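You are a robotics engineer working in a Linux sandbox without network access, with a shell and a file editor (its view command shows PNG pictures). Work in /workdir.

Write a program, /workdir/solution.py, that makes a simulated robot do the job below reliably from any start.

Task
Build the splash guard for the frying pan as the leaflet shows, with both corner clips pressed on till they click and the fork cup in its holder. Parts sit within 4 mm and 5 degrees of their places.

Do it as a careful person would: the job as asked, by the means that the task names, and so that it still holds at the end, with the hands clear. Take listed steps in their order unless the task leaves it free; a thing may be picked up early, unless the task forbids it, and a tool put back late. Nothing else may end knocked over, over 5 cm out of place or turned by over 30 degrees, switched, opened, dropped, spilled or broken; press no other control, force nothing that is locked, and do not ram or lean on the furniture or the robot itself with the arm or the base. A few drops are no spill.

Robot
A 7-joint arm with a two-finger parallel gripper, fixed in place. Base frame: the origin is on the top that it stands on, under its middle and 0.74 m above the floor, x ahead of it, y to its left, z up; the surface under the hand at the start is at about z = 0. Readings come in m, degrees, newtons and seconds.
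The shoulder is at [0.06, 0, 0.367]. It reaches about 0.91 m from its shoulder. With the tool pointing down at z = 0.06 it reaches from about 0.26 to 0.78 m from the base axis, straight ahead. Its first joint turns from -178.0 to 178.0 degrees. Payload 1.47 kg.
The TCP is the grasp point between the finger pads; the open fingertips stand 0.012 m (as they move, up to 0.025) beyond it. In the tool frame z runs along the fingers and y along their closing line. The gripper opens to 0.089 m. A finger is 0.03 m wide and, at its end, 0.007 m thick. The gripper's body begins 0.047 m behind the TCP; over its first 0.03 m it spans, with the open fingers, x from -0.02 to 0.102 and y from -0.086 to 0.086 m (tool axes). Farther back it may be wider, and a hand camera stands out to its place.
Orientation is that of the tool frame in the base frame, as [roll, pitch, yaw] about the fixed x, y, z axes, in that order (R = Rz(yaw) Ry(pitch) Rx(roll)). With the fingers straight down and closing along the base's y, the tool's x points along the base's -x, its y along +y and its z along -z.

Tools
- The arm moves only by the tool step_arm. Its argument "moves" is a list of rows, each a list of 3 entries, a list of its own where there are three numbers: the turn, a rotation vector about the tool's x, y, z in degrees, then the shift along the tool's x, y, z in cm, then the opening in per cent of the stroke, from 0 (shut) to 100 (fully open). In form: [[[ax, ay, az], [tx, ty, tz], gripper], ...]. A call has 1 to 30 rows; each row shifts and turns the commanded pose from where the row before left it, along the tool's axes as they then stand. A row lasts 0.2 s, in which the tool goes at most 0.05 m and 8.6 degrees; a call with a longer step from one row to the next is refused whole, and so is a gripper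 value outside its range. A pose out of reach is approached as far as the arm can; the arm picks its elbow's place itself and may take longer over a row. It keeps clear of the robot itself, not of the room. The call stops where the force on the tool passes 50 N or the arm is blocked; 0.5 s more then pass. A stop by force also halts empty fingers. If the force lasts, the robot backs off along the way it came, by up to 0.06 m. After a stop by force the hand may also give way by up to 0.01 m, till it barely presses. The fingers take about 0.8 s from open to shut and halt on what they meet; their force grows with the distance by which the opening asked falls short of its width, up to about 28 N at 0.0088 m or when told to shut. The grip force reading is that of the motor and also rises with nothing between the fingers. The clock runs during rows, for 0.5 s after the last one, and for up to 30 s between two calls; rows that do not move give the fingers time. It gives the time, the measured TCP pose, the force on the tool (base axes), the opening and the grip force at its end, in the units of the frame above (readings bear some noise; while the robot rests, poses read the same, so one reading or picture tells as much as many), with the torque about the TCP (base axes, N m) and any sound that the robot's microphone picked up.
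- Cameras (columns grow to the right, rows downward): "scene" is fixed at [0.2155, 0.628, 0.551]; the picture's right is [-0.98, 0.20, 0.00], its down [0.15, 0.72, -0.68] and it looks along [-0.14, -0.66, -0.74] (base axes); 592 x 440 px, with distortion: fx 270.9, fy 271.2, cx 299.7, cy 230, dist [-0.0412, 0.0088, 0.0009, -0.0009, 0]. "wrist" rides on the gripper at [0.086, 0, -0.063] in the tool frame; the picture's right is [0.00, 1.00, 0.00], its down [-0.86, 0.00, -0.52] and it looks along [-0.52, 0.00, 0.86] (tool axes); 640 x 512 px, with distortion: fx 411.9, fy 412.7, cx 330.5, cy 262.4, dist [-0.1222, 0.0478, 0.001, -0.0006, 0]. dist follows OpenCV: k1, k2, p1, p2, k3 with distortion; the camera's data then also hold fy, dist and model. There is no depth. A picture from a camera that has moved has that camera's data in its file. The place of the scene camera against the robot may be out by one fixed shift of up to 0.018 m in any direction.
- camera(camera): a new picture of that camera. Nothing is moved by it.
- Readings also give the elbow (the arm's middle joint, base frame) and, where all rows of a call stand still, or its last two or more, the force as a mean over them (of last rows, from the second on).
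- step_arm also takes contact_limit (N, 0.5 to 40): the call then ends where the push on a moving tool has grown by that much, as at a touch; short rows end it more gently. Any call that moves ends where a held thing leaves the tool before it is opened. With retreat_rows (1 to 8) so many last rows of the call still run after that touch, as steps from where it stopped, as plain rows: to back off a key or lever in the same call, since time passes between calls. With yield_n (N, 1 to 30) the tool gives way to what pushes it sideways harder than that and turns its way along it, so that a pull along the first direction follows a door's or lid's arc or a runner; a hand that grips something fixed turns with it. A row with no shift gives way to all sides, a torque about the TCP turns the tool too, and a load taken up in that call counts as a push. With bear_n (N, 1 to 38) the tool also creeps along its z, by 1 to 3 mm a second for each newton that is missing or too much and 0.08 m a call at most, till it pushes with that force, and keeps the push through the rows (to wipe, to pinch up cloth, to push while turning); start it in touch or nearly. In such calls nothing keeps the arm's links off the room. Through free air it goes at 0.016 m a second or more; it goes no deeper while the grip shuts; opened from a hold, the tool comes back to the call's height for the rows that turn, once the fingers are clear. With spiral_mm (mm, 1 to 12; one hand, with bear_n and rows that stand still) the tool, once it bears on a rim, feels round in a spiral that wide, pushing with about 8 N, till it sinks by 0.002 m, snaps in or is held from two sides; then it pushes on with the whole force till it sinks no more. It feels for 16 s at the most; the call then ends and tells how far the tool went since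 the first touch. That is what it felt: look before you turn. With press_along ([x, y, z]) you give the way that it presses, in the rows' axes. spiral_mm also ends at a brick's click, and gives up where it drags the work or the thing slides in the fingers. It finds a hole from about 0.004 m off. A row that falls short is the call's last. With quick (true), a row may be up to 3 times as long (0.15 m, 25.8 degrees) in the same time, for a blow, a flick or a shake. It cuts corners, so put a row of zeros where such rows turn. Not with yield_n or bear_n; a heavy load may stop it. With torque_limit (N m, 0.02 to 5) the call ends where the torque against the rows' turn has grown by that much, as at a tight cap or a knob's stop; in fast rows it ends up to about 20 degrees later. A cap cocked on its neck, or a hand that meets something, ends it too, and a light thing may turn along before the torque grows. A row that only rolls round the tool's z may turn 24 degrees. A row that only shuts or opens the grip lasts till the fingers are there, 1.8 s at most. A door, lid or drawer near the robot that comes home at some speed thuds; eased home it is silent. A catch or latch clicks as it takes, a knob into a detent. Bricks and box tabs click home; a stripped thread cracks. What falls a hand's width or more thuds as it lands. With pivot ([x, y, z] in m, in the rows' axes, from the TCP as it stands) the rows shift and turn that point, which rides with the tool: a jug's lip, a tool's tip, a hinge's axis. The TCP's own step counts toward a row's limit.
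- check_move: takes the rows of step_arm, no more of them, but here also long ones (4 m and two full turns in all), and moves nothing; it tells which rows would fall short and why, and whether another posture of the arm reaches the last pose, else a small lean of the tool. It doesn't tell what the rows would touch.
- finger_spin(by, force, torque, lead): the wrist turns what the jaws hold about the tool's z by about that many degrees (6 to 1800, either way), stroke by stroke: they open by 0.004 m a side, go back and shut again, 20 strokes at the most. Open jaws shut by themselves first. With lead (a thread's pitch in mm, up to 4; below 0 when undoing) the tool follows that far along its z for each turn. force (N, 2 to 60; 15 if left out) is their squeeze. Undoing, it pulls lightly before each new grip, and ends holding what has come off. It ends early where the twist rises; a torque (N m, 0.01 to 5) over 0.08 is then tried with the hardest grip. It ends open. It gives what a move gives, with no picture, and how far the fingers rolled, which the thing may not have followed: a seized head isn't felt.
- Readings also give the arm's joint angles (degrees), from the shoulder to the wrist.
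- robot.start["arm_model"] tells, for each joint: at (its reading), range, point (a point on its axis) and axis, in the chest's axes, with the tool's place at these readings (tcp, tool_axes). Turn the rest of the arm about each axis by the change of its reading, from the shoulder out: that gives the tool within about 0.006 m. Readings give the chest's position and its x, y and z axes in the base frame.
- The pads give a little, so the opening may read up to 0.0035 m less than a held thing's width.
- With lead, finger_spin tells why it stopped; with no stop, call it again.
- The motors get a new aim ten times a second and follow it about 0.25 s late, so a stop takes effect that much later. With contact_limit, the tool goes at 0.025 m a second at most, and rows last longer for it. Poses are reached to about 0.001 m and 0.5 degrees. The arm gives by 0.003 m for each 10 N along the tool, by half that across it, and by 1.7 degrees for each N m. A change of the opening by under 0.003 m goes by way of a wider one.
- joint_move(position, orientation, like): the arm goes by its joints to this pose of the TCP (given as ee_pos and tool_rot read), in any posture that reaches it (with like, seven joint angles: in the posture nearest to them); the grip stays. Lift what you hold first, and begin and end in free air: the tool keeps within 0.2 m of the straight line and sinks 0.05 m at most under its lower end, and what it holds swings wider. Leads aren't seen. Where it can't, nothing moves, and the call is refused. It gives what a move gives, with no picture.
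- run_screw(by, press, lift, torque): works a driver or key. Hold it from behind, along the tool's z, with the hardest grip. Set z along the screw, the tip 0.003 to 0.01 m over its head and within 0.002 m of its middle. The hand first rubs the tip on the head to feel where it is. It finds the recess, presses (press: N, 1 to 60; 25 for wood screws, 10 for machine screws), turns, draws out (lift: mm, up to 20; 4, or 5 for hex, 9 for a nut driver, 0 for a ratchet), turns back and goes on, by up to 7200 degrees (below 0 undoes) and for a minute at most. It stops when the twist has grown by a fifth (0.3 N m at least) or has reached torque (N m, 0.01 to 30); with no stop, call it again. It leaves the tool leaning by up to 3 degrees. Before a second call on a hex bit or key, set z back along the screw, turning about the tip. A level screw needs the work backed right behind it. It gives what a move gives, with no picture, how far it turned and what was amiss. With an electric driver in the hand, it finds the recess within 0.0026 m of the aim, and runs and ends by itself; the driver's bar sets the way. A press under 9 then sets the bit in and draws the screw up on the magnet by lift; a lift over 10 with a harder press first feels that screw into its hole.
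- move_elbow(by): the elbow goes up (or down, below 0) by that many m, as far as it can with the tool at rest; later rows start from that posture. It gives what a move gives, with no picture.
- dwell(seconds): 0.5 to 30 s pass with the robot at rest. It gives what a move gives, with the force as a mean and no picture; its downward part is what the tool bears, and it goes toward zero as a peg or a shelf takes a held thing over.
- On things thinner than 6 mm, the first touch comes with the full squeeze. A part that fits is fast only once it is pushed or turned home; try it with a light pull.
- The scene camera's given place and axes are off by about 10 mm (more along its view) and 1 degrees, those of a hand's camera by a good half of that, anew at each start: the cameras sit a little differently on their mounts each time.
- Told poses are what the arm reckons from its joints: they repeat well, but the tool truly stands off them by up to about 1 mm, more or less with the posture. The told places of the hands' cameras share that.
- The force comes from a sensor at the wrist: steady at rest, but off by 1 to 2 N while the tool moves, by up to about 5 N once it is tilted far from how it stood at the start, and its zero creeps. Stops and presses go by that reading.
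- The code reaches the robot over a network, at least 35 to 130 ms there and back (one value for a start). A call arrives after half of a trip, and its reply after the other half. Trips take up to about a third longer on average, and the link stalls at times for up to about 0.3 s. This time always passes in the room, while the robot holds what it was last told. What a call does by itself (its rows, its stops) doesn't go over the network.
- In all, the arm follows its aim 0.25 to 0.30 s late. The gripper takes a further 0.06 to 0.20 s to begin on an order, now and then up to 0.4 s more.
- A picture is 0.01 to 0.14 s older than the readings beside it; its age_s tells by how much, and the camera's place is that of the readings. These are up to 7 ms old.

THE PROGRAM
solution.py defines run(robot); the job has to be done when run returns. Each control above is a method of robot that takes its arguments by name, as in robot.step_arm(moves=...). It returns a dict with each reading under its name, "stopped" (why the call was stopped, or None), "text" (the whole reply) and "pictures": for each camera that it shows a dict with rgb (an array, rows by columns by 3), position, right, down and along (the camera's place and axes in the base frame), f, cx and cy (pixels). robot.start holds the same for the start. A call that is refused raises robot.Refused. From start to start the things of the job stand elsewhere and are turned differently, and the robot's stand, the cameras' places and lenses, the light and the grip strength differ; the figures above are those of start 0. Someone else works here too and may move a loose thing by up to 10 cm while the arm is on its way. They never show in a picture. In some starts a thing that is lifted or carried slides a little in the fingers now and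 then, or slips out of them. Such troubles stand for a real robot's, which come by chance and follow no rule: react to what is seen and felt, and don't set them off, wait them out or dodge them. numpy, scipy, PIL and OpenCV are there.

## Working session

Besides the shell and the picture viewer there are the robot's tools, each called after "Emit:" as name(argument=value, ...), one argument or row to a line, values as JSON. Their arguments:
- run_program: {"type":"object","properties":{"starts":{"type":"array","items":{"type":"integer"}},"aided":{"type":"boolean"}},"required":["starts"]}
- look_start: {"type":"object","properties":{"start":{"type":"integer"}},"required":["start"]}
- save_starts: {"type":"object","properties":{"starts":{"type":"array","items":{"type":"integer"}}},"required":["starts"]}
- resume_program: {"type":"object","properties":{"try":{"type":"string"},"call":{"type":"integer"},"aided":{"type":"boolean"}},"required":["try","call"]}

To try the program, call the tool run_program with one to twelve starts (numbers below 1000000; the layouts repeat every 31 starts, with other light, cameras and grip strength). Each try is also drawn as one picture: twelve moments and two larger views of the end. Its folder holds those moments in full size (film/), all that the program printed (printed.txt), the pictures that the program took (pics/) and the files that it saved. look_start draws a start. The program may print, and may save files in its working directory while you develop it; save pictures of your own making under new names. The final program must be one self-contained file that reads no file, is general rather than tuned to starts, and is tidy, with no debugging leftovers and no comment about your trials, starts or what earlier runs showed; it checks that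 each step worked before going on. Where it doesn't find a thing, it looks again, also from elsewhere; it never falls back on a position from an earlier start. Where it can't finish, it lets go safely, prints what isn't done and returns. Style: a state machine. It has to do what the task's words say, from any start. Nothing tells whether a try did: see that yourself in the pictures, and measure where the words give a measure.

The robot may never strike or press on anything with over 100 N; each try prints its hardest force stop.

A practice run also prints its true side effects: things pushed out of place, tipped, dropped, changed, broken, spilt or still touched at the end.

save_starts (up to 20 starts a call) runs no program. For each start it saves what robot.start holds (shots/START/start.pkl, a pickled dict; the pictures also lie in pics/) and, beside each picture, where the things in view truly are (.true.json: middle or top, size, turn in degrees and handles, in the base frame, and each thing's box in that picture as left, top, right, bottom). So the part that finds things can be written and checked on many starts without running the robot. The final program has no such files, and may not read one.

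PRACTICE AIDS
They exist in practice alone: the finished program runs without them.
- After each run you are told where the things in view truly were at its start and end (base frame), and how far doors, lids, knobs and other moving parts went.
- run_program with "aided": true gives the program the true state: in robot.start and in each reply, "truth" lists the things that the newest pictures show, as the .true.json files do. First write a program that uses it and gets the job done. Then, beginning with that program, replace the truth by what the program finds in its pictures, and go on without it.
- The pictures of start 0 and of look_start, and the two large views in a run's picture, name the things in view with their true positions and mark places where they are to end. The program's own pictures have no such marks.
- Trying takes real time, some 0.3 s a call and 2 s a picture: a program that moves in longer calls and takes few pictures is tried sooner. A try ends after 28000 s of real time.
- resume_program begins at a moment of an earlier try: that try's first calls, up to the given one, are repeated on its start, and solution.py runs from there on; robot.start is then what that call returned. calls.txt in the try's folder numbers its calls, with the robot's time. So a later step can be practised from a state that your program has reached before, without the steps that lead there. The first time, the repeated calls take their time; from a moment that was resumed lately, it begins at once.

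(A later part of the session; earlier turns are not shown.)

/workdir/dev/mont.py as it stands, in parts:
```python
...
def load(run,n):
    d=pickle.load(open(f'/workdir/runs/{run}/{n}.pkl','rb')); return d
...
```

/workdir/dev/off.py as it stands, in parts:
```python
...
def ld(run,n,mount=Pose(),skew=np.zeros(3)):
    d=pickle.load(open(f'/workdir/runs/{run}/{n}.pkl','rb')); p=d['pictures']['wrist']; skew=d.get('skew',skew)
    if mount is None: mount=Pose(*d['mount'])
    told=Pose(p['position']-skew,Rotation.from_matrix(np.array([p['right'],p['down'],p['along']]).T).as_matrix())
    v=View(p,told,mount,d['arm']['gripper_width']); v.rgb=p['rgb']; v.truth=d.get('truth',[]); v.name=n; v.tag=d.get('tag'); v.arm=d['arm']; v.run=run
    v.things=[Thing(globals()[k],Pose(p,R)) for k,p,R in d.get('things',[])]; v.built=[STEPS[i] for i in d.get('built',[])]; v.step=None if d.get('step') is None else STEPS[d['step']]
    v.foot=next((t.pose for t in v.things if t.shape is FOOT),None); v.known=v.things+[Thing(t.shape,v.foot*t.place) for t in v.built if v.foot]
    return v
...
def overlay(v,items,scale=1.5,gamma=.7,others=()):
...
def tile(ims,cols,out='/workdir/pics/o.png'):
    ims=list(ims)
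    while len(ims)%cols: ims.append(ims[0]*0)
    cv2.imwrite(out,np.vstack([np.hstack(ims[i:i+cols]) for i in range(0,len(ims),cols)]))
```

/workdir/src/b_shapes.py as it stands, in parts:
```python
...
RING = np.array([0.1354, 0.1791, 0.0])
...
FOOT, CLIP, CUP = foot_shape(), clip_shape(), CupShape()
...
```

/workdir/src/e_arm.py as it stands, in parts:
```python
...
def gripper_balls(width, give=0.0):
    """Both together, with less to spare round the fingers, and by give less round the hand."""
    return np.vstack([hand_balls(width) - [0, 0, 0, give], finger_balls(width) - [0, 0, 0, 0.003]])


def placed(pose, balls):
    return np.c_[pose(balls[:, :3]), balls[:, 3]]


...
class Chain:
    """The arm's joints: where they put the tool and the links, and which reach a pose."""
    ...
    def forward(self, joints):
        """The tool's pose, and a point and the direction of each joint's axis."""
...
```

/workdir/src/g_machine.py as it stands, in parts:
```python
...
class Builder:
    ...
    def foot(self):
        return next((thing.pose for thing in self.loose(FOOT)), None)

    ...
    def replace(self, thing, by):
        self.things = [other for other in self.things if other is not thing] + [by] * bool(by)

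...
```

View /workdir/pics/o.png

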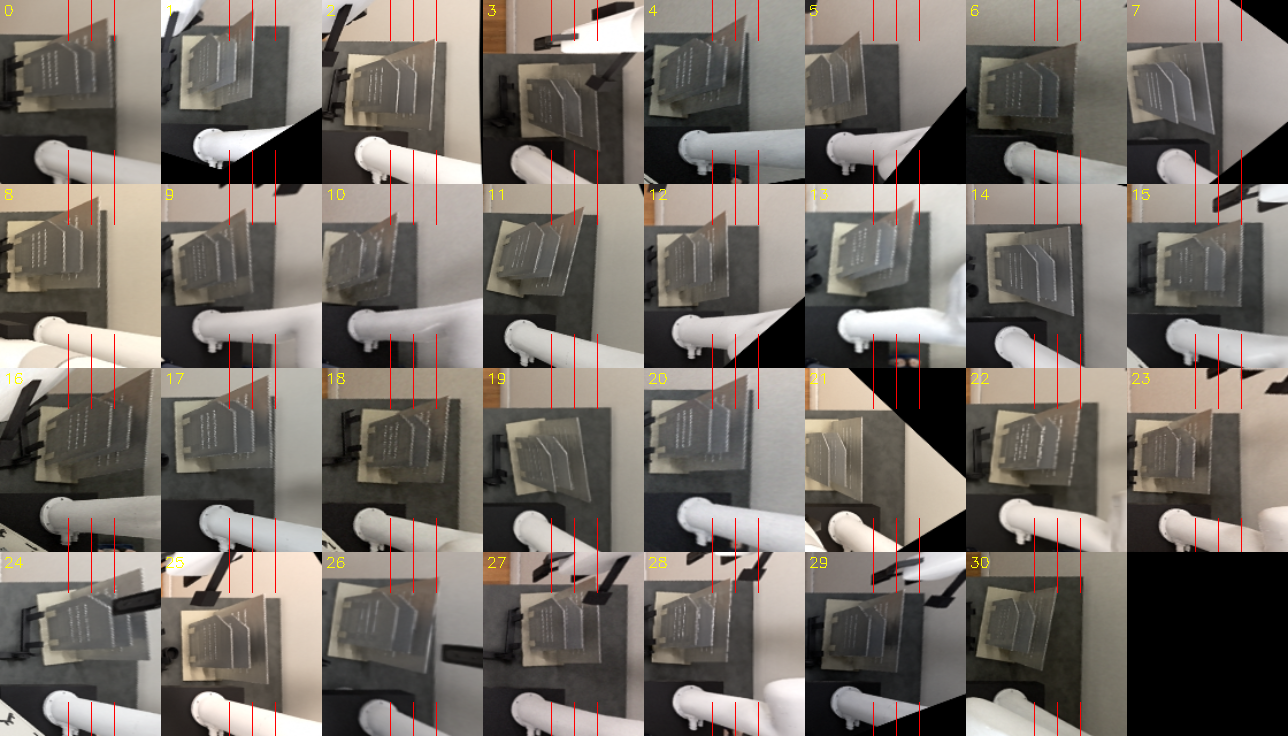

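```bash
cd /workdir && cat > dev/wall2.py <<'E'
exec(open('/workdir/dev/off.py').read())
import json
W={}
for s in range(31):
    st=pickle.load(open(f'/workdir/shots/{s}/start.pkl','rb')); p=st['pictures']['scene']
    T=[]
    for f in glob.glob(f'/workdir/shots/{s}/**/*.true.json',recursive=True):
        j=json.load(open(f)); T+= j if isinstance(j,list) else j.get('things',[])
    R=np.array([p['right'],p['down'],p['along']]).T; c=np.array(p['position'])
    xs=np.linspace(0.5,0.2,31); ys=np.arange(-0.2,-0.7,-0.004)
    P=np.array([[x,y,0] for x in xs for y in ys]); L=(P-c)@R
    K=np.array([[p['f'],0,p['cx']],[0,p.get('fy',p['f']),p['cy']],[0,0,1]])
    px=cv2.projectPoints(L,np.zeros(3),np.zeros(3),K,np.array(p['dist'],float))[0].reshape(len(xs),len(ys),2).astype(np.float32)
    g=cv2.remap(p['rgb'].mean(2).astype(np.float32),px[...,0],px[...,1],cv2.INTER_LINEAR)
    prof=np.median(g,0); d=prof[4:]-prof[:-4]; i=np.argmax(d)+2
    rack=next(t for t in T if 'slotted' in t['name'])['centre']; foot=next(t for t in T if 'foot' in t['name'])['centre']
    wide=next(t for t in T if 'wide' in t['name'])['centre']
    W[s]=ys[i]
    print(s,'wall %.3f'%ys[i],'rack %.3f %.3f'%(rack[0],rack[1]),'foot %.3f'%foot[1],'wide %.3f'%wide[1],'d rack %.3f foot %.3f'%(ys[i]-rack[1],ys[i]-foot[1]), 'start tcp',np.round(st['ee_pos'],2),'elbow',np.round(st['elbow'],2))
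pickle.dump(W,open('/workdir/dev/wall.pkl','wb'))
E
python3 dev/wall2.py
```

```text
0 wall -0.408 rack 0.381 -0.063 foot 0.228 wide -0.115 d rack -0.345 foot -0.636 start tcp [0.44 0.13 0.34] elbow [ 0.12 -0.14  0.62]Traceback (most recent call last):
  File "/workdir/dev/wall2.py", line 16, in <module>
    rack=next(t for t in T if 'slotted' in t['name'])['centre']; foot=next(t for t in T if 'foot' in t['name'])['centre']
         ~~~~^^^^^^^^^^^^^^^^^^^^^^^^^^^^^^^^^^^^^^^^
StopIteration
```

```bash
cd /workdir && python3 - <<'E'
import re
s=open('dev/wall2.py').read()
s=s.replace("rack=next(t for t in T if 'slotted' in t['name'])['centre']; foot=next(t for t in T if 'foot' in t['name'])['centre']","g_=lambda k:next((t['centre'] for t in T if k in t['name']),[np.nan]*3); rack=g_('slotted'); foot=g_('foot')").replace("wide=next(t for t in T if 'wide' in t['name'])['centre']","wide=g_('wide')")
open('dev/wall2.py','w').write(s)
E
python3 dev/wall2.py
```

```text
0 wall -0.408 rack 0.381 -0.063 foot 0.228 wide -0.115 d rack -0.345 foot -0.636 start tcp [0.44 0.13 0.34] elbow [ 0.12 -0.14  0.62]
1 wall -0.452 rack nan nan foot 0.285 wide -0.083 d rack nan foot -0.737 start tcp [0.31 0.33 0.31] elbow [0.06 0.01 0.66]
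2 wall -0.440 rack nan nan foot 0.227 wide -0.129 d rack nan foot -0.667 start tcp [0.4  0.34 0.25] elbow [0.13 0.06 0.65]
3 wall -0.512 rack 0.271 -0.131 foot 0.189 wide -0.183 d rack -0.381 foot -0.701 start tcp [0.46 0.08 0.29] elbow [ 0.1  -0.15  0.62]
4 wall -0.356 rack 0.348 -0.028 foot 0.282 wide -0.080 d rack -0.328 foot -0.638 start tcp [0.41 0.21 0.32] elbow [ 0.07 -0.02  0.66]
5 wall -0.312 rack 0.320 0.020 foot 0.322 wide -0.032 d rack -0.332 foot -0.634 start tcp [0.44 0.3  0.31] elbow [0.12 0.04 0.66]
6 wall -0.372 rack 0.306 -0.039 foot 0.272 wide -0.091 d rack -0.333 foot -0.644 start tcp [0.52 0.11 0.25] elbow [ 0.19 -0.13  0.6 ]
7 wall -0.320 rack nan nan foot 0.332 wide -0.045 d rack nan foot -0.652 start tcp [0.21 0.45 0.32] elbow [0.08 0.06 0.66]
8 wall -0.368 rack nan nan foot 0.269 wide -0.081 d rack nan foot -0.637 start tcp [0.11 0.41 0.25] elbow [0.06 0.03 0.66]
9 wall -0.396 rack 0.315 -0.023 foot 0.283 wide -0.076 d rack -0.373 foot -0.679 start tcp [0.45 0.1  0.28] elbow [ 0.11 -0.12  0.63]
10 wall -0.316 rack 0.315 0.006 foot 0.328 wide -0.047 d rack -0.322 foot -0.644 start tcp [0.43 0.08 0.35] elbow [ 0.1  -0.19  0.6 ]
11 wall -0.392 rack nan nan foot 0.229 wide -0.105 d rack nan foot -0.621 start tcp [0.12 0.47 0.28] elbow [0.07 0.07 0.66]
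12 wall -0.404 rack nan nan foot 0.264 wide -0.084 d rack nan foot -0.668 start tcp [0.44 0.3  0.31] elbow [0.12 0.04 0.65]
13 wall -0.444 rack 0.357 -0.081 foot 0.233 wide -0.133 d rack -0.363 foot -0.677 start tcp [ 0.46 -0.06  0.28] elbow [0.13 0.22 0.56]
14 wall -0.412 rack nan nan foot 0.227 wide -0.139 d rack nan foot -0.639 start tcp [0.16 0.41 0.25] elbow [0.07 0.04 0.66]
15 wall -0.492 rack 0.316 -0.076 foot 0.232 wide -0.129 d rack -0.416 foot -0.724 start tcp [0.4  0.13 0.34] elbow [ 0.06 -0.12  0.64]
16 wall -0.540 rack nan nan foot 0.176 wide -0.187 d rack nan foot -0.716 start tcp [0.26 0.43 0.27] elbow [0.09 0.06 0.66]
17 wall -0.396 rack 0.395 -0.039 foot 0.281 wide -0.092 d rack -0.357 foot -0.677 start tcp [0.38 0.08 0.36] elbow [ 0.04 -0.17  0.61]
18 wall -0.500 rack nan nan foot 0.170 wide -0.191 d rack nan foot -0.670 start tcp [0.12 0.49 0.34] elbow [0.07 0.07 0.66]
19 wall -0.460 rack nan nan foot 0.228 wide -0.136 d rack nan foot -0.688 start tcp [0.12 0.42 0.3 ] elbow [0.06 0.01 0.66]
20 wall -0.368 rack nan nan foot 0.278 wide -0.075 d rack nan foot -0.646 start tcp [0.04 0.44 0.27] elbow [0.06 0.05 0.66]
21 wall -0.340 rack nan nan foot 0.298 wide -0.013 d rack nan foot -0.638 start tcp [0.24 0.38 0.35] elbow [0.06 0.   0.66]
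22 wall -0.476 rack 0.325 -0.082 foot 0.235 wide -0.134 d rack -0.394 foot -0.711 start tcp [ 0.46 -0.06  0.34] elbow [0.13 0.21 0.56]
23 wall -0.392 rack 0.329 -0.010 foot 0.279 wide -0.063 d rack -0.382 foot -0.671 start tcp [0.53 0.   0.25] elbow [ 0.16 -0.18  0.58]
24 wall -0.544 rack 0.368 -0.135 foot 0.184 wide -0.187 d rack -0.409 foot -0.728 start tcp [0.34 0.16 0.32] elbow [ 0.01 -0.11  0.64]
25 wall -0.424 rack 0.304 -0.076 foot 0.230 wide -0.128 d rack -0.348 foot -0.654 start tcp [0.43 0.25 0.25] elbow [0.12 0.03 0.66]
26 wall -0.396 rack 0.386 -0.033 foot 0.216 wide -0.085 d rack -0.363 foot -0.612 start tcp [0.33 0.13 0.32] elbow [ 0.   -0.13  0.63]
27 wall -0.532 rack 0.375 -0.129 foot 0.169 wide -0.181 d rack -0.403 foot -0.701 start tcp [0.46 0.08 0.29] elbow [ 0.11 -0.14  0.62]
28 wall -0.376 rack 0.358 -0.030 foot 0.263 wide -0.083 d rack -0.346 foot -0.639 start tcp [0.5  0.11 0.26] elbow [ 0.16 -0.12  0.62]
29 wall -0.412 rack 0.330 -0.072 foot 0.232 wide -0.125 d rack -0.340 foot -0.644 start tcp [0.46 0.04 0.26] elbow [ 0.1  -0.15  0.62]
30 wall -0.408 rack nan nan foot 0.278 wide -0.088 d rack nan foot -0.686 start tcp [0.22 0.44 0.27] elbow [0.09 0.07 0.66]
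```

```bash
cd /workdir && cat > dev/wall3.py <<'E'
exec(open('/workdir/dev/off.py').read())
W=pickle.load(open('/workdir/dev/wall.pkl','rb'))
st=pickle.load(open('/workdir/shots/0/start.pkl','rb')); ch=Chain(st)
def miny(j,w):
    tool,points,axes=ch.forward(np.array(j))
    upper=np.c_[np.linspace(points[1],points[3],4)[1:],np.full(3,.065)]
    fore=np.vstack([np.linspace(points[4]-.34*axes[4],points[4],7),points[6]-.08*axes[6]])
    b=np.vstack([upper,np.c_[fore,np.full(8,.06)],placed(tool,gripper_balls(w))]); return (b[:,1]-b[:,3]).min()
for run in sorted(glob.glob('/workdir/runs/0*')):
    if not run.split('/')[-1][:3] in sys.argv[1:]: continue
    s=int(run.split('start')[1])%31; out={}
    for f in sorted(glob.glob(run+'/v*.pkl')):
        d=pickle.load(open(f,'rb')); y=miny(d['arm']['joint angles'],d['arm']['gripper_width'])
        out[d['tag']]=min(out.get(d['tag'],0),y)
    print(run[-12:],s,'wall %.2f'%W[s],' '.join('%s %.2f'%(k,v) for k,v in out.items() if v<-.2))
E
python3 dev/wall3.py 019 023
```

```text
019_start200 14 wall -0.41 examine -0.30 check -0.25
019_start201 15 wall -0.49 examine -0.24 check -0.21
019_start202 16 wall -0.54 examine -0.29 approach -0.25
019_start203 17 wall -0.40 examine -0.25
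019_start204 18 wall -0.50 examine -0.30 approach -0.25 seat -0.28 check -0.28
019_start205 19 wall -0.46 examine -0.30 seat -0.20
019_start206 20 wall -0.37 
019_start207 21 wall -0.34 
019_start208 22 wall -0.48 seat -0.38 check -0.22 search -0.26
019_start209 23 wall -0.39 seat -0.30 check -0.30
019_start210 24 wall -0.54 examine -0.35 approach -0.24 seat -0.24 check -0.24
019_start211 25 wall -0.42 examine -0.29
023_start224 7 wall -0.32 examine -0.21 seat -0.21 search -0.23 check -0.21
023_start225 8 wall -0.37 
023_start226 9 wall -0.40 examine -0.24
023_start227 10 wall -0.32 seat -0.21 search -0.23 check -0.21
023_start228 11 wall -0.39 examine -0.21 search -0.21
023_start229 12 wall -0.40 examine -0.25 search -0.41
023_start230 13 wall -0.44 examine -0.24
023_start231 14 wall -0.41 examine -0.30 search -0.41
023_start232 15 wall -0.49 seat -0.21 check -0.32 search -0.25
023_start233 16 wall -0.54 examine -0.30 approach -0.25
023_start234 17 wall -0.40 examine -0.25 search -0.25
023_start235 18 wall -0.50 examine -0.30 approach -0.25 seat -0.28 check -0.28
```

```bash
cd /workdir && grep -n "DROP" runs/023_start233/log.txt; awk 'NR>=55' runs/023_start233/log.txt | cut -c1-170 | head -120
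```

```text
53:   DROP test at 0.07
 223.7 search   v22 the clip by the holder
   at_place the clip by the holder none
   find corner clip ('corner clip', array([0.432, 0.338, 0.015]), 90, 0.82, 'true-est[1.0 1.4 -0.0] tilt 90/90')
 243.2 examine  v26 the clip by the holder
 243.2 plan     v26 the clip by the holder
   from [0.414 0.57  0.012] tilt 0 to [0.256 0.272 0.164] lean 0 0 cost 25 
 243.2 approach v26 the clip by the holder
   over v26 [-0.2 -0.1  0.5] 0.85 true-est[1.3 0.7 -0.5] tilt 0/0
 255.2 grip     v27 the clip by the holder
   width 0.03 held [ 0.348  0.    -0.121]
 263.1 carry    v28 the clip by the holder
 268.8 seat     v28 the clip by the holder
   foot [ 0.583 -0.708] 0.06 true-est[0.6 1.7 -0.0] tilt 0/0 | held [ 0.4  0.1 -0.1] [ 0.   0.1 -0. ] true-est[0.6 0.4 -1.4] tilt 0/0
   lower gap 1.3 xy [0.319 0.386] F [-0.2, -0.8, 0.7] snap stopped in row 5: the force on the tool chang
 278.2 check    v29 the clip by the holder
   at_place the clip by the holder True [0.74  0.602 0.402] [-0.2 -0.   0.1] 0.93 true-est[0.9 0.8 -0.4] tilt 0/0
 279.3 examine  v30 the other clip
 279.3 plan     v30 the other clip
   from [0.432 0.338 0.015] tilt 90 to [0.24  0.646 0.015] lean 45 45 cost 141 PARK
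 279.3 approach v30 the other clip
   over v30 [1.4 1.1 0.2] 0.92 true-est[-0.4 0.3 -0.2] tilt 90/90
 303.5 grip     v31 the other clip
   !! Setback the fingers shut to 0.0241 m, not on the other clip [0.4478, 0.3423, 0.0304] 0.0241
 310.9 recover  v32 the other clip
 315.2 search   v32 the other clip
   at_place the other clip none
   find corner clip ('corner clip', array([0.432, 0.337, 0.015]), 90, 0.78, 'true-est[1.2 0.7 -0.0] tilt 90/90')
 337.0 examine  v36 the other clip
 337.0 plan     v36 the other clip
   from [0.432 0.337 0.015] tilt 90 to [0.24  0.646 0.015] lean 30 30 cost 119 PARK
 337.0 approach v36 the other clip
   over v36 [1.  0.9 0.3] 0.82 true-est[0.2 -0.2 -0.3] tilt 90/90
 361.8 grip     v37 the other clip
   !! Setback the fingers shut to 0.0241 m, not on the other clip [0.4425, 0.3431, 0.0334] 0.0241
 369.1 recover  v38 the other clip
 373.5 search   v38 the other clip
   at_place the other clip none
   find corner clip ('corner clip', array([0.433, 0.338, 0.015]), 90, 0.76, 'true-est[1.9 1.3 -0.0] tilt 90/90')
 395.5 examine  v42 the other clip
 395.5 plan     v42 the other clip
   from [0.433 0.338 0.015] tilt 90 to [0.24  0.646 0.015] lean 30 30 cost 134 PARK
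 395.5 approach v42 the other clip
   over v42 [1.3 1.2 0.3] 0.74 true-est[0.6 0.1 -0.3] tilt 90/90
 421.0 grip     v43 the other clip
   !! Setback the hand met something on its way down [0.4421, 0.3459, 0.0434] 0.0484
 425.3 recover  v43 the other clip
 428.0 search   v43 the other clip
   at_place the other clip none
   find corner clip ('corner clip', array([0.433, 0.338, 0.015]), 90, 0.73, 'true-est[1.6 1.2 -0.0] tilt 90/90')
 450.0 examine  v47 the other clip
 450.0 plan     v47 the other clip
   from [0.433 0.338 0.015] tilt 90 to [0.24  0.646 0.015] lean 15 15 cost 71 PARK
 450.0 approach v47 the other clip
   over v47 [0.3 0.4 0.5] 0.82 true-est[1.3 0.8 -0.5] tilt 90/90
 475.8 grip     v48 the other clip
   !! Setback the hand met something on its way down [0.438, 0.3411, 0.0491] 0.0468
 480.0 recover  v48 the other clip
 482.7 search   v48 the other clip
   at_place the other clip none
   find corner clip ('corner clip', array([0.433, 0.338, 0.015]), 90, 0.76, 'true-est[1.8 1.2 -0.0] tilt 90/90')
 501.8 examine  v52 the other clip
 501.8 plan     v52 the other clip
   from [0.433 0.338 0.015] tilt 90 to [0.24  0.646 0.015] lean 45 45 cost 156 PARK
 501.8 approach v52 the other clip
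   over v52 [2.  0.8 0.2] 0.92 true-est[-0.2 0.3 -0.2] tilt 90/90
 528.1 grip     v53 the other clip
   !! Setback the fingers shut to 0.0241 m, not on the other clip [0.447, 0.3474, 0.0301] 0.0241
 535.5 recover  v54 the other clip
 539.9 search   v54 the other clip
   at_place the other clip none
   find corner clip ('corner clip', array([0.433, 0.337, 0.015]), 90, 0.74, 'true-est[2.4 0.8 -0.0] tilt 90/90')
 562.7 examine  v58 the other clip
 562.7 plan     v58 the other clip
   from [0.433 0.337 0.015] tilt 90 to [0.24  0.646 0.015] lean 15 15 cost 132 PARK
 562.7 approach v58 the other clip
   over v58 [0.1 0.7 0.4] 0.86 true-est[2.3 0.1 -0.4] tilt 90/90
 588.5 grip     v59 the other clip
   !! Setback the hand met something on its way down [0.4372, 0.341, 0.049] 0.0436
 592.8 recover  v59 the other clip
 595.5 search   v59 the other clip
   at_place the other clip none
   find corner clip ('corner clip', array([0.433, 0.338, 0.015]), 90, 0.77, 'true-est[2.0 0.4 -0.0] tilt 90/90')
 614.3 examine  v63 the other clip
 614.3 plan     v63 the other clip
   from [0.433 0.338 0.015] tilt 90 to [0.24  0.646 0.015] lean 45 45 cost 211 PARK
 614.3 approach v63 the other clip
   over v63 [2.1 1.3 0.3] 0.88 true-est[-0.0 -0.9 -0.3] tilt 90/90
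 638.6 grip     v64 the other clip
   !! Setback the fingers shut to 0.0241 m, not on the other clip [0.4474, 0.3464, 0.0302] 0.0241
 646.0 recover  v65 the other clip
 650.5 search   v65 the other clip
   at_place the other clip none
   find corner clip ('corner clip', array([0.432, 0.337, 0.015]), 90, 0.76, 'true-est[2.0 0.8 -0.0] tilt 90/90')
 673.5 examine  v69 the other clip
 673.5 plan     v69 the other clip
   from [0.432 0.337 0.015] tilt 90 to [0.24  0.646 0.015] lean 45 45 cost 175 PARK
 673.5 approach v69 the other clip
   over v69 [2.2 1.  0.3] 0.98 true-est[-0.2 -0.2 -0.3] tilt 90/90
 700.9 grip     v70 the other clip
   !! Setback the hand met something on its way down [0.4435, 0.3495, 0.0373] 0.0501
 705.3 recover  v70 the other clip
 708.0 search   v70 the other clip
   at_place the other clip none
   find corner clip ('corner clip', array([0.432, 0.337, 0.015]), 90, 0.74, 'true-est[2.1 0.9 -0.0] tilt 90/90')
 728.7 examine  v74 the other clip
 728.7 plan     v74 the other clip
   from [0.432 0.337 0.015] tilt 90 to [0.24  0.646 0.015] lean 30 30 cost 179 PARK
 728.7 approach v74 the other clip
   over v74 [1.3 1.4 0.3] 0.75 true-est[0.8 -0.5 -0.3] tilt 90/90
 754.2 grip     v75 the other clip
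   !! Setback the fingers shut to 0.0241 m, not on the other clip [0.4426, 0.3431, 0.0332] 0.0241
 761.8 recover  v76 the other clip
 766.1 search   v76 the other clip
   at_place the other clip none
   find corner clip ('corner clip', array([0.432, 0.337, 0.015]), 90, 0.79, 'true-est[1.9 0.8 -0.0] tilt 90/90')
 788.2 examine  v80 the other clip
 788.2 plan     v80 the other clip
   from [0.432 0.337 0.015] tilt 90 to [0.24  0.646 0.015] lean 45 45 cost 203 PARK
 788.2 approach v80 the other clip
   over v80 [1.9 1.2 0.2] 0.88 true-est[-0.1 -0.4 -0.2] tilt 90/90
```

```bash
cd /workdir && cat src/d_find.py
```

```text
# ------------------------------------------------------------------------ finding things
# Each finder takes pictures and the things known so far, and gives a new Thing or None.

SURE = 0.62             # the support at which a fit is believed
LYING = turn(y=90)


def believed(shape, pose, share, least=SURE):
    return Thing(shape, pose) if share >= least else None


def plausible(shape, views, known, pose):
    """Whether the thing would be in sight, and stand clear of the known things."""
    shown, bare = (sum(len(view.outline(shape, pose, others)[0]) for view in views)
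                   for others in (known, ()))
    return shown > 0.35 * max(bare, len(shape.points)) and all(
        min(other.distance(place.local(pose(shape.points))).min(),
            shape.distance(pose.local(place(other.points))).min()) > -0.006
        for other, place in known)


def find_foot(views, known):
    guesses = sweep(level_edges(FOOT, (0.0155, RING_TOP, JAW_TOP)), views, range(0, 360, 3), 4)
    return believed(FOOT, *best_fit(FOOT, guesses, views, [0.02, 0.02, 0.005, 0.6, 0.6, 10], known))


def find_board(shape, views, known):
    """Of the fits that are believed, the one that the most edges bear out."""
    guesses = sweep(level_edges(shape, (BOARD_TOP,)), views, range(0, 180, 3), 6)
    poses = [fit(shape, guess, views, FLAT, known) for guess in guesses]
    boards = [Thing(shape, pose) for pose in poses if plausible(shape, views, known, pose)
              and support(shape, pose, views, known) >= 0.55]
    return max(boards, default=None, key=lambda board: sum(
        len(view.matches(*board, 1.5, known)[0]) for view in views))


def find_leaflet(views, known):
    guesses = sweep(level_edges(LEAFLET, (0.0,), lambda points: points[:, 0] > -0.001), views,
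                    range(-45, 46, 2), 8, lambda p: p[0] < 0.25 and p[1] > 0.25)
    return believed(LEAFLET, *best_fit(LEAFLET, guesses, views, FLAT, known), 0.4)


def ground(point, known):
    """The height of what a thing at this point rests on: a board or the counter."""
    return max([BOARD_TOP for shape, pose in known if shape in (RACK, MAT)
                and shape.distance(pose.local([[*point[:2], 0.004]]))[0] < 0], default=0.0)


def resting(shape, R, point, known):
    """The shape turned by R, resting at point."""
    return Pose(point, R).at_height(ground(point, known) - (shape.corners @ R[2]).min())


def settled(thing, views, known):
    """The thing fitted flat on its support, unless the pictures show that it leans."""
    shape, pose = thing
    axes = np.vstack([pose.R.T, -pose.R.T])
    top = axes[axes[:, 2].argmax()]
    R = turn(*np.degrees(np.cross(top, UP))) @ pose.R
    flat = fit(shape, resting(shape, R, pose.p, known), views, FLAT, known, (5, 3, 2))
    better = support(shape, pose, views, known) - support(shape, flat, views, known)
    return thing if better > 0.15 else Thing(shape, flat)


def likeliest(shape, guesses, views, known, count):
    """The count guesses whose edges lie nearest to edges of the pictures."""
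    return sorted(guesses, key=lambda pose: -merit(shape, pose, views, known, 2.5))[:count]


def find_panel(views, known):
    """The clearest panel that stands in a slot of the rack and is not yet known."""
    best = None, 0.0, None
    for rack in (pose for shape, pose in known if shape is RACK):
        views = sorted(views, key=lambda view: length(view.eye.p - rack.p))[:3]
        for y in (-RACK_PITCH, 0, RACK_PITCH):
            slot = rack * Pose([0, y, BOARD_TOP])
            ends = slot(box((-0.13, 0.13), (0,), (PANEL_HEIGHT / 2,)))
            taken = any(shape in PANELS and abs(slot.local(pose.p)[1]) < 0.02
                        and length(slot.p - pose.p) < 0.15 for shape, pose in known)
            if taken or not all(any(view.shows(end) for view in views) for end in ends):
                continue
            for shape, yaws in ((WIDE, (0,)), (WING, (0, 180))):
                guesses = [slot * Pose([x, 0, 0], turn(x=lean)) * level(0, 0, PANEL_HEIGHT / 2, yaw)
                           for x in np.arange(-0.03, 0.031, 0.006) for lean in (-2, 0, 2)
                           for yaw in yaws]
                guesses = likeliest(shape, guesses, views, known, 3)
                fitted = best_fit(shape, guesses, views, STANDING, known, axes=rack.R)
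                best = max(best, (*fitted, shape), key=lambda option: option[1])
    return believed(best[2], *best[:2], 0.5)


def red_spots(view, known):
    """Where whole red patches of about a clip's size lie, other than on the known things."""
    _, _, stats, centres = cv2.connectedComponentsWithStats(np.uint8(view.red > RED))
    for (x, y, width, height, area), pixel in zip(stats[1:], centres[1:]):
        if area < 50 or view.open[y:y + height, x:x + width].mean() < 0.95:
            continue
        point = view.point_at(pixel, 0.016)
        point = view.point_at(pixel, 0.016 + ground(point, known))
        size = area / (CLIP_WIDTH * view.focal[0] / view.eye.local(point)[2]) ** 2
        if (0.4 < size < 2.6 and ((AREA[0] < point[:2]) & (point[:2] < AREA[1])).all()
                and not any(shape.hides(pose.local([point]), pose.local(view.eye.p))[0]
                            for shape, pose in known if shape in (CLIP, LEAFLET))):
            yield point


def find_clip(views, known):
    for view in reversed(views):
        for point in red_spots(view, known):
            showing = [other for other in views if any(
                length(spot - point) < 0.015 for spot in red_spots(other, known))]
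            guesses = []
            for R, period in ((np.eye(3), 90), (LYING, 360), (turn(y=180), 90)):
                poses = [fit(CLIP, resting(CLIP, turn(z=yaw) @ R, point, known), [view], FLAT,
                             known, (6, 3)) for yaw in range(0, period, 15)]
                guesses += likeliest(CLIP, poses, showing, known, period // 180 + 2)
            spread = FREE if len(showing) > 1 else FLAT
            pose, share = best_fit(CLIP, guesses, showing, spread, known, radii=(4, 3, 2))
            if share >= 0.58 and support(CLIP, pose, views, known) >= 0.45:
                return settled(Thing(CLIP, pose), showing, known)
    return None


def mouth_first(cup, views, others):
    """The cup, turned so that its z points out of the open end: the one whose inside is
    uneven and darker than its rim.  The closed end is one even mirror."""
    def hollowness(end):
        rim = end(circle(CUP_RADIUS, CUP_HEIGHT / 2, 8)[0])
        scores = []
        for view in views:
            hidden = any(shape.hides(pose.local(rim), pose.local(view.eye.p)).any()
                         for shape, pose in others)
            aslant = angle_between(view.eye.p - rim.mean(0), end.R[:, 2])
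            if aslant < 73 and not hidden and all(map(view.shows, rim)):
                pose = fit(CUP, end, [view], FLAT / 4, others, (5, 3, 2))
                rings = [pose(circle(radius, CUP_HEIGHT / 2, 24)[0])
                         for radius in (0.0222, 0.017, 0.014, 0.01, 0.005)]
                shades = view.sample(view.grey, view.project(np.array(rings)))
                darkest, dark, light = np.percentile(shades[1:], (10, 25, 90))
                scores.append(np.median(shades[0]) - dark + (light - darkest) / 2)
        return np.mean(scores) if scores else 0.8 if lies(end) else 0.3

    return cup and Thing(CUP, max(cup.pose, cup.pose * Pose(R=turn(x=180)), key=hollowness))


def find_cup(views, known):
    """The cup, standing, lying or leaning on something."""
    def vacant(point):
        return length((point - SHOULDER)[:2]) < 0.85 and all(
            shape.distance(pose.local([[*point[:2], 0.02]]))[0] > 0.015
            for shape, pose in [*known, STAND] if shape not in (RACK, MAT))

    def guesses():
        rims = sweep([(0.089, *circle(CUP_RADIUS - 0.0015, 0))], views, [0], 4, vacant)
        yield [resting(CUP, np.eye(3), rim.p, known) for rim in rims]
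        sides = Shape([box((-0.0425, 0.0425), (-0.02, 0.02), (0, 0.03))], 0.004)
        places = sweep(level_edges(sides, (0.03,)), views, range(0, 180, 8), 6, vacant)
        yield [resting(CUP, place.R @ LYING, place.p, known) for place in places]
        leaning = [resting(CUP, place.R @ turn(y=90 + lean), place([along, 0, 0]), known)
                   for place in places for lean in (-45, -30, -15, 15, 30, 45)
                   for along in (-0.016, -0.008, 0, 0.008, 0.016)]
        yield likeliest(CUP, leaning, views, known, 10)

    def allowed(pose):
        agreeing = [view for view in views if len(view.outline(CUP, pose, known)[0]) > 45
                    and support(CUP, pose, [view], known) > 0.45]
        return len(agreeing) >= 2 and plausible(CUP, agreeing, known, pose)

    best = None, 0.0
    for poses in guesses():
        best = max(best, best_fit(CUP, poses, views, FREE, known, allowed), key=lambda fit: fit[1])
        if best[1] >= 0.8:
            break
    cup = believed(CUP, *best)
    return cup and mouth_first(settled(cup, views, known), views, known)


FINDERS = {FOOT: find_foot, RACK: partial(find_board, RACK), MAT: partial(find_board, MAT),
           LEAFLET: find_leaflet, WIDE: find_panel, WING: find_panel, CUP: find_cup,
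           CLIP: find_clip}


def gone(thing, view, others):
    """Whether the picture shows that the thing is no longer where it was."""
    shape, pose = thing
    others = [*others, STAND, COLUMN]
    shown = len(view.outline(shape, pose, others)[0])
    if shown < max(0.7 * len(view.outline(shape, pose)[0]), 50) or not view.shows(pose.p):
        return False
    millimetre = max(0.001 * view.focal[0] / length(view.eye.p - pose.p), 1.0)      # in pixels
    fitted = fit(shape, pose, [view], FLAT / 4, others, np.array([7, 4, 2.5, 1.5]) * millimetre)
    return max(support(shape, pose, [view], others, 2.5),
               support(shape, fitted, [view], others, 1 + millimetre / 2)) < 0.4


def face_on(panel, view, others):
    """The panel fitted to a picture of its face, which tells where it stands along its slot."""
    shape, pose = panel
    guesses = [pose * Pose([x, y, 0])
               for x in np.arange(-0.012, 0.013, 0.004) for y in (0, -0.003, 0.003)]
    guesses = likeliest(shape, guesses, [view], others, 4)
    spread = STANDING * [1, 1, 0.3, 1, 1, 1]
    return believed(shape, *best_fit(shape, guesses, [view], spread, others, axes=pose.R), 0.55)


def from_over(thing, view, others):
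    """The loose part fitted to a close picture from over it; None if it is not there."""
    shape, pose = thing
    if shape in PANELS:
        guesses = [pose * Pose([0, y, 0]) for y in (0, -0.002, 0.002)]
        spread, radii = [1e-5, 0.002, 1e-5, 0.3, 1e-3, 0.5], (8, 5, 3, 2)
        return believed(shape, *best_fit(shape, guesses, [view], spread, others, radii=radii,
                                         axes=pose.R), 0.5)
    guesses = [pose.shifted([x, y, 0]) for x, y in
               ((0, 0), (0.004, 0), (-0.004, 0), (0, 0.004), (0, -0.004))]
    leans = 5 < pose.tilt % 90 < 85
    spread = FLAT + ([0, 0, 0.003, 1, 1, 0] if leans else [0, 0, 0.001, 0, 0, 0])
    fitted = best_fit(shape, guesses, [view], spread, others, radii=(12, 6, 3, 2))
    return believed(shape, *fitted, 0.5)


def in_hand(held, view):
    """The held part as the picture shows it to lie in the fingers, in the tool frame."""
    shape, tool = held.shape, view.tool
    guesses = [(tool * held.pose).shifted(way * slide)
               for way in (-UP, tool.R[:, 2]) for slide in (0, 0.003, 0.006, 0.009)]
    (slid, share), (turned, turned_share) = (
        best_fit(shape, guesses, [view], [0.004, 0.001, 0.006, 0.3, pitch, 0.3],
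                 radii=(10, 5, 3, 2), axes=tool.R) for pitch in (0.3, 8))
    if turned_share > share + 0.12:
        slid, share = turned, turned_share
    return Thing(shape, tool.inverse() * slid) if share > 0.5 else held


def near_place(shape, place, views, others):
    """The part where it stands at or on its place, seated or not; None if it is not there."""
    if shape in PANELS:
        half = shape.corners[:, 0].max()
        offsets = [Pose([x, 0, half * np.radians(abs(tilt))], turn(y=tilt))
                   for tilt in (-9, -6, -3, 3, 6, 9) for x in (-0.008, 0, 0.008)]
        spread = STANDING * [1, 1, 3, 1, 6, 1]
    else:
        offsets = [Pose([0, 0, z]) for z in (0.008, 0.014, 0.022)]
        spread = FREE * [0.2, 0.2, 1, 0.3, 0.3, 0.3]
    home = best_fit(shape, [place * Pose([0, y, 0]) for y in (0, -0.002, 0.002)], views,
                    [0.002, 0.002, 0.001, 0.5, 0.3, 0.5], others, axes=place.R)
    guesses = likeliest(shape, [place * offset for offset in offsets], views, others, 3)
    astray = best_fit(shape, guesses, views, spread, others, axes=place.R)
    part = believed(shape, *astray, max(home[1] + 0.15, 0.68)) or believed(shape, *home, 0.55)
    return mouth_first(part, views, others) if shape is CUP else part
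```

```bash
cd /workdir && cat > dev/tmp.py <<'E'
exec(open('/workdir/dev/off.py').read())
ims=[]
for n in ('v30','v31','v42','v47','v58','v37'):
    v=ld('023_start233',n,None)
    ims.append(overlay(v,[t for t in v.known if t.shape in (CLIP,FOOT)],scale=.8))
    print(n,v.arm['ee_pos'],v.arm['tool_rot'],v.arm['gripper_width'],[ (t.pose.p*1000,t.pose.R[:,2]) for t in v.things if t.shape is CLIP], v.foot(RING)*1000)
tile(ims,3)
E
python3 dev/tmp.py; cat src/a_geometry.py | sed -n 1,92p
```

```text
v30 [0.4463, 0.342, 0.115] [-179.9, -45.0, -163.7] 0.0436 [(array([432.03, 337.64,  15.  ]), array([-0.27,  0.96, -0.  ]))] [386.63 329.26   0.  ]
v31 [0.4478, 0.3423, 0.0304] [-179.9, -45.0, -164.2] 0.0436 [] [386.63 329.26   0.  ]
v42 [0.4408, 0.3441, 0.1183] [179.9, -30.0, -140.4] 0.0484 [(array([433.1 , 337.66,  15.  ]), array([-0.47,  0.88, -0.  ]))] [386.63 329.26   0.  ]
v47 [0.4377, 0.341, 0.1209] [-179.9, 15.0, 36.5] 0.0468 [(array([433.39, 337.8 ,  15.  ]), array([-0.49,  0.87, -0.  ]))] [386.63 329.26   0.  ]
v58 [0.437, 0.3407, 0.1206] [179.9, 15.0, 34.0] 0.0436 [(array([432.61, 337.22,  15.  ]), array([-0.56,  0.83, -0.  ]))] [386.63 329.26   0.  ]
v37 [0.4425, 0.3432, 0.0335] [180.0, -30.2, -150.4] 0.0497 [] [386.63 329.26   0.  ]
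"""Builds the splash guard: wide panel, two wings, two corner clips, fork cup.

Things are found by fitting edge models of them to wrist-camera pictures, grasps are
chosen with a model of the arm and of what stands round it, and a state machine runs the
leaflet's steps, checking each one before the next.  Units: m, degrees, newtons.
"""
import itertools
from collections import Counter, namedtuple
from functools import lru_cache, partial

import cv2
import numpy as np
from scipy.spatial import ConvexHull
from scipy.spatial.transform import Rotation

UP = np.array([0.0, 0.0, 1.0])


# ------------------------------------------------------------------------------ geometry

def turn(x=0.0, y=0.0, z=0.0):
    """The rotation matrix of a rotation vector in degrees."""
    return cv2.Rodrigues(np.radians([float(x), float(y), float(z)]))[0]


def turn_of(matrix):
    """The rotation vector of a rotation matrix, in degrees."""
    return Rotation.from_matrix(matrix).as_rotvec(degrees=True)


def wrap(angle, period=360.0):
    return (angle + period / 2) % period - period / 2


def length(vector):
    return np.linalg.norm(vector, axis=-1)


def bearing(vector):
    return np.degrees(np.arctan2(vector[1], vector[0]))


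def angle_between(a, b):
    return np.degrees(np.arccos(np.clip(a @ b / length(a) / length(b), -1, 1)))


class Pose:
    """A place p and axes R; a * b is b given in a's frame, a(points) carries points out of it."""

    def __init__(self, p=(0, 0, 0), R=None):
        self.p = np.array(p, float)
        self.R = np.eye(3) if R is None else R

    def __mul__(self, other):
        return Pose(self.p + self.R @ other.p, self.R @ other.R)

    def __call__(self, points):
        return np.asarray(points) @ self.R.T + self.p

    def local(self, points):
        return (np.asarray(points) - self.p) @ self.R

    def inverse(self):
        return Pose(-self.p @ self.R, self.R.T)

    def shifted(self, by):
        return Pose(self.p + by, self.R)

    def at_height(self, z):
        return Pose([self.p[0], self.p[1], z], self.R)

    @property
    def yaw(self):
        return bearing(self.R[:, 0])

    @property
    def tilt(self):
        return angle_between(self.R[:, 2], UP)


def level(x, y, z, yaw):
    return Pose([x, y, z], turn(z=yaw))


def lies(pose):
    return 45 < pose.tilt < 135


def pointing_down(heading, pitch=0.0):
    """Tool axes with the fingers down and the camera facing along heading; a positive
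    pitch lifts the camera and turns it towards the ground."""
    return turn(z=heading) @ np.diag([-1.0, 1.0, -1.0]) @ turn(y=pitch)
```

View /workdir/pics/o.png

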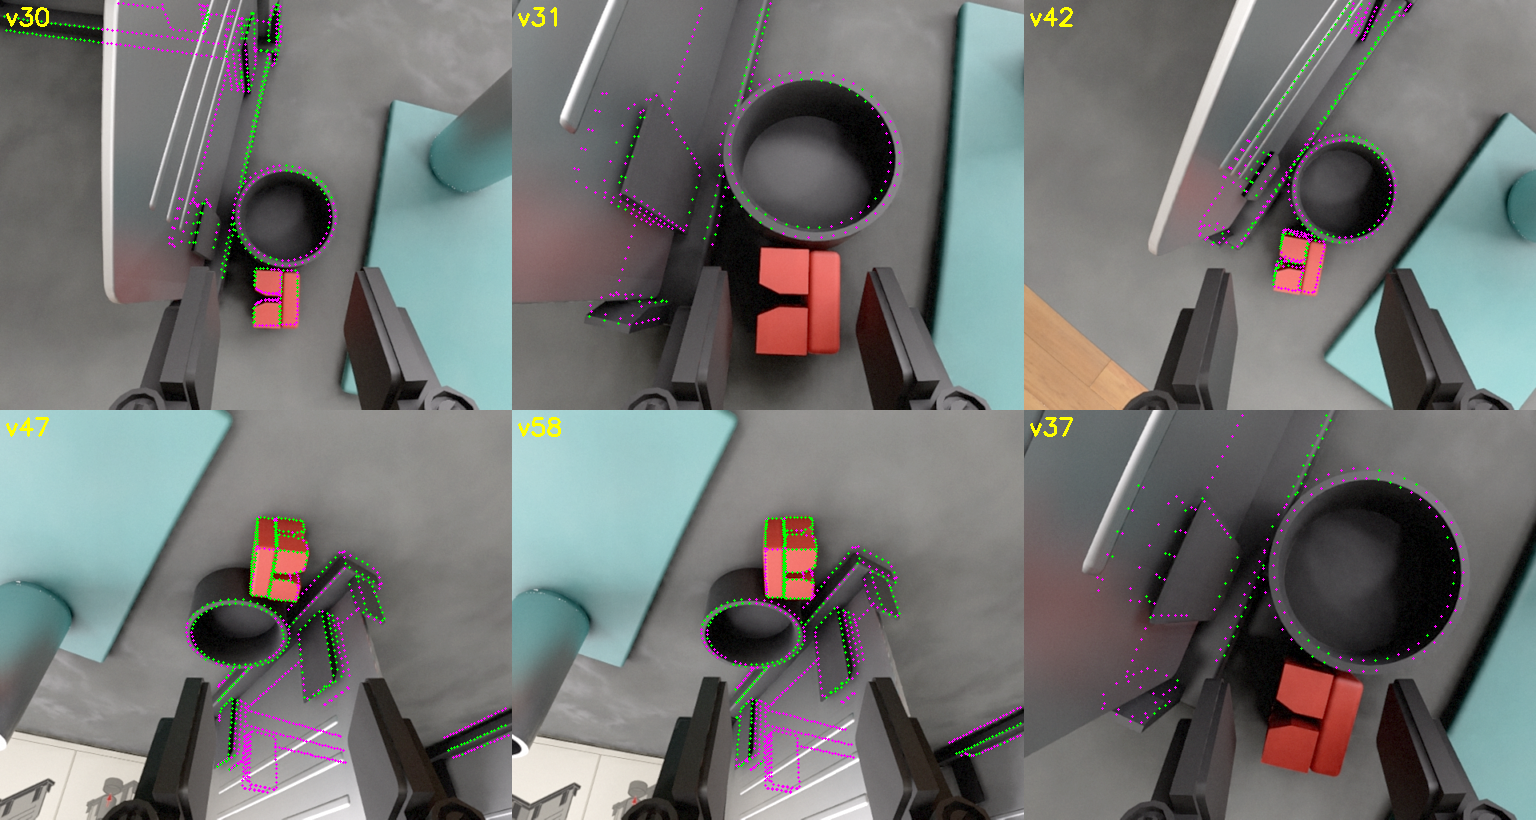

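```bash
cd /workdir && cp -r src src_v23 && cat dev/ed.py && cat dev/t10.py dev/t12.py dev/t3.py && grep -n "find fork cup (\|!!" runs/023_start225/log.txt | head; grep -n "examine\|plan " runs/023_start225/log.txt | tail -6
```

```text
def sub(f,a,b,n=1):
    f='/workdir/src/'+f; s=open(f).read(); assert s.count(a)>=1,(f,a)
    if n==1: assert s.count(a)==1,(f,a,s.count(a))
    open(f,'w').write(s.replace(a,b))
def between(f,a,b,new):
    f='/workdir/src/'+f; s=open(f).read(); assert s.count(a)==1,(f,a,s.count(a)); i=s.index(a); j=s.index(b,i) if b else len(s)
    open(f,'w').write(s[:i]+new+s[j:])
exec(open('/workdir/dev/off.py').read())
run,n=sys.argv[1].split(':'); v=ld(run,n,None); s=run.split('start')[1]
class A: pass
st=pickle.load(open(f'/workdir/shots/{int(s)%31}/start.pkl','rb')); arm=A(); arm.chain=ch=Chain(st); arm.joints=np.array(v.arm['joint angles'])
step=v.step; place=v.foot*step.place; print(step.name,place.p,place.yaw)
KEY={FOOT:'FOOT',RACK:'RACK',MAT:'MAT',LEAFLET:'LEAFLET',WIDE:'WIDE',WING:'WING',CLIP:'CLIP',CUP:'CUP'}
print([(KEY[t.shape],t.pose.p,round(t.pose.yaw)) for t in v.known])
for thing in [t for t in v.things if t.shape is step.shape]:
    P=Planner(arm,[k for k in v.known if k is not thing],[])
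    for pitch in HANDLING[step.shape].pitches[:9]:
        for g in grips(step.shape,pitch):
            print(thing.pose.p,pitch,'pick',[round(s.cost) for s in P.stops_at(step.shape,thing.pose,g)],'put',[round(s.cost) for s in P.stops_at(step.shape,place,g)])
    t=P.direct(thing,place); print('direct',t and t.cost); t=t or P.detour(thing,place); print(t and t.place.pose.p,P.free_spots(thing.pose.p))
# planner coverage for dropped clips and cups
exec(open('/workdir/dev/t3.py').read().split("if __name__")[0])
kind=sys.argv[1]; rng=np.random.default_rng(int(sys.argv[2])); N=int(sys.argv[3]); res=[]
for it in range(N):
    s=rng.integers(31); st=pickle.load(open(f'/workdir/shots/{s}/start.pkl','rb')); arm=A(); arm.chain=Chain(st); arm.joints=np.array([40,-10,0,120,0,60,40.])
    foot,K=world(s); k={'clip':3+rng.integers(2),'cup':5}[kind]; step=STEPS[k]
    built=[Thing(t.shape,foot*t.place) for t in STEPS[:k]]
    loose=[t for t in K if t.shape is step.shape]; src=loose[rng.integers(len(loose))]
    K=[t for t in K if t.shape not in PANELS and t is not src and not (t.shape is CLIP and k>3)]+built
    place=foot*step.place
    while True:
        f=0 if rng.random()<.75 else rng.random()
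        p=src.pose.p*(1-f)+place.p*f+rng.normal(0,.06,3)
        R=turn(z=rng.uniform(0,360))@([np.eye(3),LYING,turn(y=180)][rng.choice(3,p=[.35,.4,.25])] if kind=='clip' else LYING)
        pose=resting(step.shape,R,p,K)
        if p[0]<.53 and clearance(placed(pose,step.shape.balls),[t for t in K if t.shape not in (MAT,)]+FIXTURES[1:])>-.0005: break
    thing=Thing(step.shape,pose); out=[]; t0=time.time()
    for hop in range(5):
        tr_=None
        for give,way in itertools.product(GIVES,(Planner.direct,Planner.detour)):
            tr_=way(Planner(arm,K,[],give),thing,place)
            if tr_: break
        if not tr_: out.append('NONE'); break
        out.append(way.__name__+('*' if give else ''))
        if way is Planner.direct: break
        thing=Thing(step.shape,tr_.place.pose)
    res.append(not out[-1].startswith("direct"))
    near=min(((sh.distance(ps.local([pose.p]))[0],i) for i,(sh,ps) in enumerate(K) if sh is not MAT))
    nm={FOOT:'FOOT',RACK:'RACK',LEAFLET:'LEAFLET',WIDE:'WIDE',WING:'WING',CLIP:'CLIP',CUP:'CUP'}[K[near[1]].shape]
    if res[-1] or len(out)>2 or len(sys.argv)>4: print(s,pose.p,'tilt %d'%round(pose.tilt),'axis %d'%wrap(bearing(pose.R[:,2])-bearing(pose.p-SHOULDER)),'r %.2f'%length((pose.p-SHOULDER)[:2]),nm,'%.3f'%near[0],'foot',foot.local(pose.p)[:2],out,'%.0fs'%(time.time()-t0),flush=True)
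print(kind,'none',sum(res),'of',N)
exec(open('/workdir/dev/off.py').read())
import json
def world(s):
    T={}
    for f in glob.glob(f'/workdir/shots/{s}/pics/*.true.json'):
        d=json.load(open(f)); d=d if isinstance(d,list) else d.get('things',d)
        for t in d: T[(t['name'],tuple(t['centre']))]=t
    for f in glob.glob(f'/workdir/runs/0[01][08234]_start{s}/[sv]0[0-6].pkl')+glob.glob(f'/workdir/runs/008_start{s}/s[12].pkl'):
        for t in pickle.load(open(f,'rb'))['truth']: T[(t['name'],tuple(t['centre']))]=t
    K=[]
    for t in T.values():
        n=t['name']; x,y,z=t['centre']; yaw=t['yaw']
        if 'foot' in n: foot=level(x,y,0,yaw-90)*Pose([-.0925,-.0277,0]); K.append(Thing(FOOT,foot))
        elif 'wide' in n: K.append(Thing(WIDE,level(x,y,z,yaw)))
        elif 'wing' in n: K.append(Thing(WING,level(x,y,z,yaw+180)))
        elif 'cup' in n: K.append(Thing(CUP,Pose([x,y,z],turn(z=180)@LYING) if t['tilt']>45 else level(x,y,z,0)))
        elif n=='corner clip': K.append(Thing(CLIP,level(x,y,z,yaw)))
        elif 'slotted' in n: K.append(Thing(RACK,level(x,y,0,yaw-90)))
        elif 'teal' in n: K.append(Thing(MAT,level(x,y,0,yaw-90)))
        elif 'leaflet' in n: K.append(Thing(LEAFLET,level(x,y,0,yaw-90)*Pose([.096,0,0])))
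    return foot,K
class A: pass
if __name__=='__main__':
  for s in sys.argv[1:]:
    st=pickle.load(open(f'/workdir/shots/{s}/start.pkl','rb')); arm=A(); arm.chain=Chain(st); arm.joints=np.array([40,-10,0,120,0,60,40.])
    foot,K=world(s); built=[]; out=[]
    for step in STEPS:
        place=foot*step.place
        for hop in range(3):
            t0=time.time(); loose=[t for t in K if t.shape is step.shape]
            opts=[Planner(arm,[k for k in K if k is not t]+built,[]).direct(t,place) for t in loose]
            tr_=min(filter(None,opts),key=lambda t:t.cost,default=None); det=False
            if not tr_: tr_=Planner(arm,[k for k in K if k is not loose[0]]+built,[]).detour(loose[0],place); det=True
            if not tr_: out.append('NONE'); break
            K=[k for k in K if k is not tr_.thing]; load=Thing(step.shape,tr_.grip.inverse())
            n0=len(arm.chain.route(arm.joints,tr_.pick.joints,lambda q:arm.chain.room(q,.089,K+built+[tr_.thing])) or []) or 'X'
            n1=len(arm.chain.route(tr_.pick.joints,tr_.place.joints,lambda q:arm.chain.room(q,HANDLING[step.shape].width,K+built,load)) or []) or 'X'
            arm.joints=tr_.place.joints
            ln=lambda st:angle_between(st.top.R[:,2],-UP)
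            out.append('%sc%.0f(%.0f,%.0f)r%s%s %.0fs'%('PARK%s '%tr_.place.pose.p[:2] if det else '',tr_.cost,ln(tr_.pick),ln(tr_.place),n0,n1,time.time()-t0))
            if not det: break
            K.append(Thing(step.shape,tr_.place.pose))
        built.append(Thing(step.shape,place))
    print(s,' | '.join(out),flush=True)
53:   !! Setback the clip by the holder is not where it was [0.5111, 0.2886, 0.04] 0.05
119:   find fork cup ('fork cup', array([0.359, 0.606, 0.032]), 90, 0.99, 'true-est[-2.3 -1.2 -0.0] tilt 90/90')
132:   find fork cup ('fork cup', array([0.404, 0.749, 0.024]), 90, 0.96, 'true-est[-2.5 -1.5 -0.0] tilt 90/90')
135:   !! DeadEnd there is no grip that brings the fork cup to its place [0.466, 0.6275, 0.1665] 0.0888
141:   !! DeadEnd there is no grip that brings the fork cup to its place [0.4657, 0.6276, 0.1667] 0.0888
147:   !! DeadEnd there is no grip that brings the fork cup to its place [0.4662, 0.6273, 0.167] 0.0888
153:   !! DeadEnd there is no grip that brings the fork cup to its place [0.4665, 0.6271, 0.1664] 0.0888
139: 555.7 examine  v67 the fork cup
140: 565.2 plan     v69 the fork cup
145: 584.7 examine  v73 the fork cup
146: 594.3 plan     v75 the fork cup
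151: 613.8 examine  v79 the fork cup
152: 623.1 plan     v81 the fork cup
```

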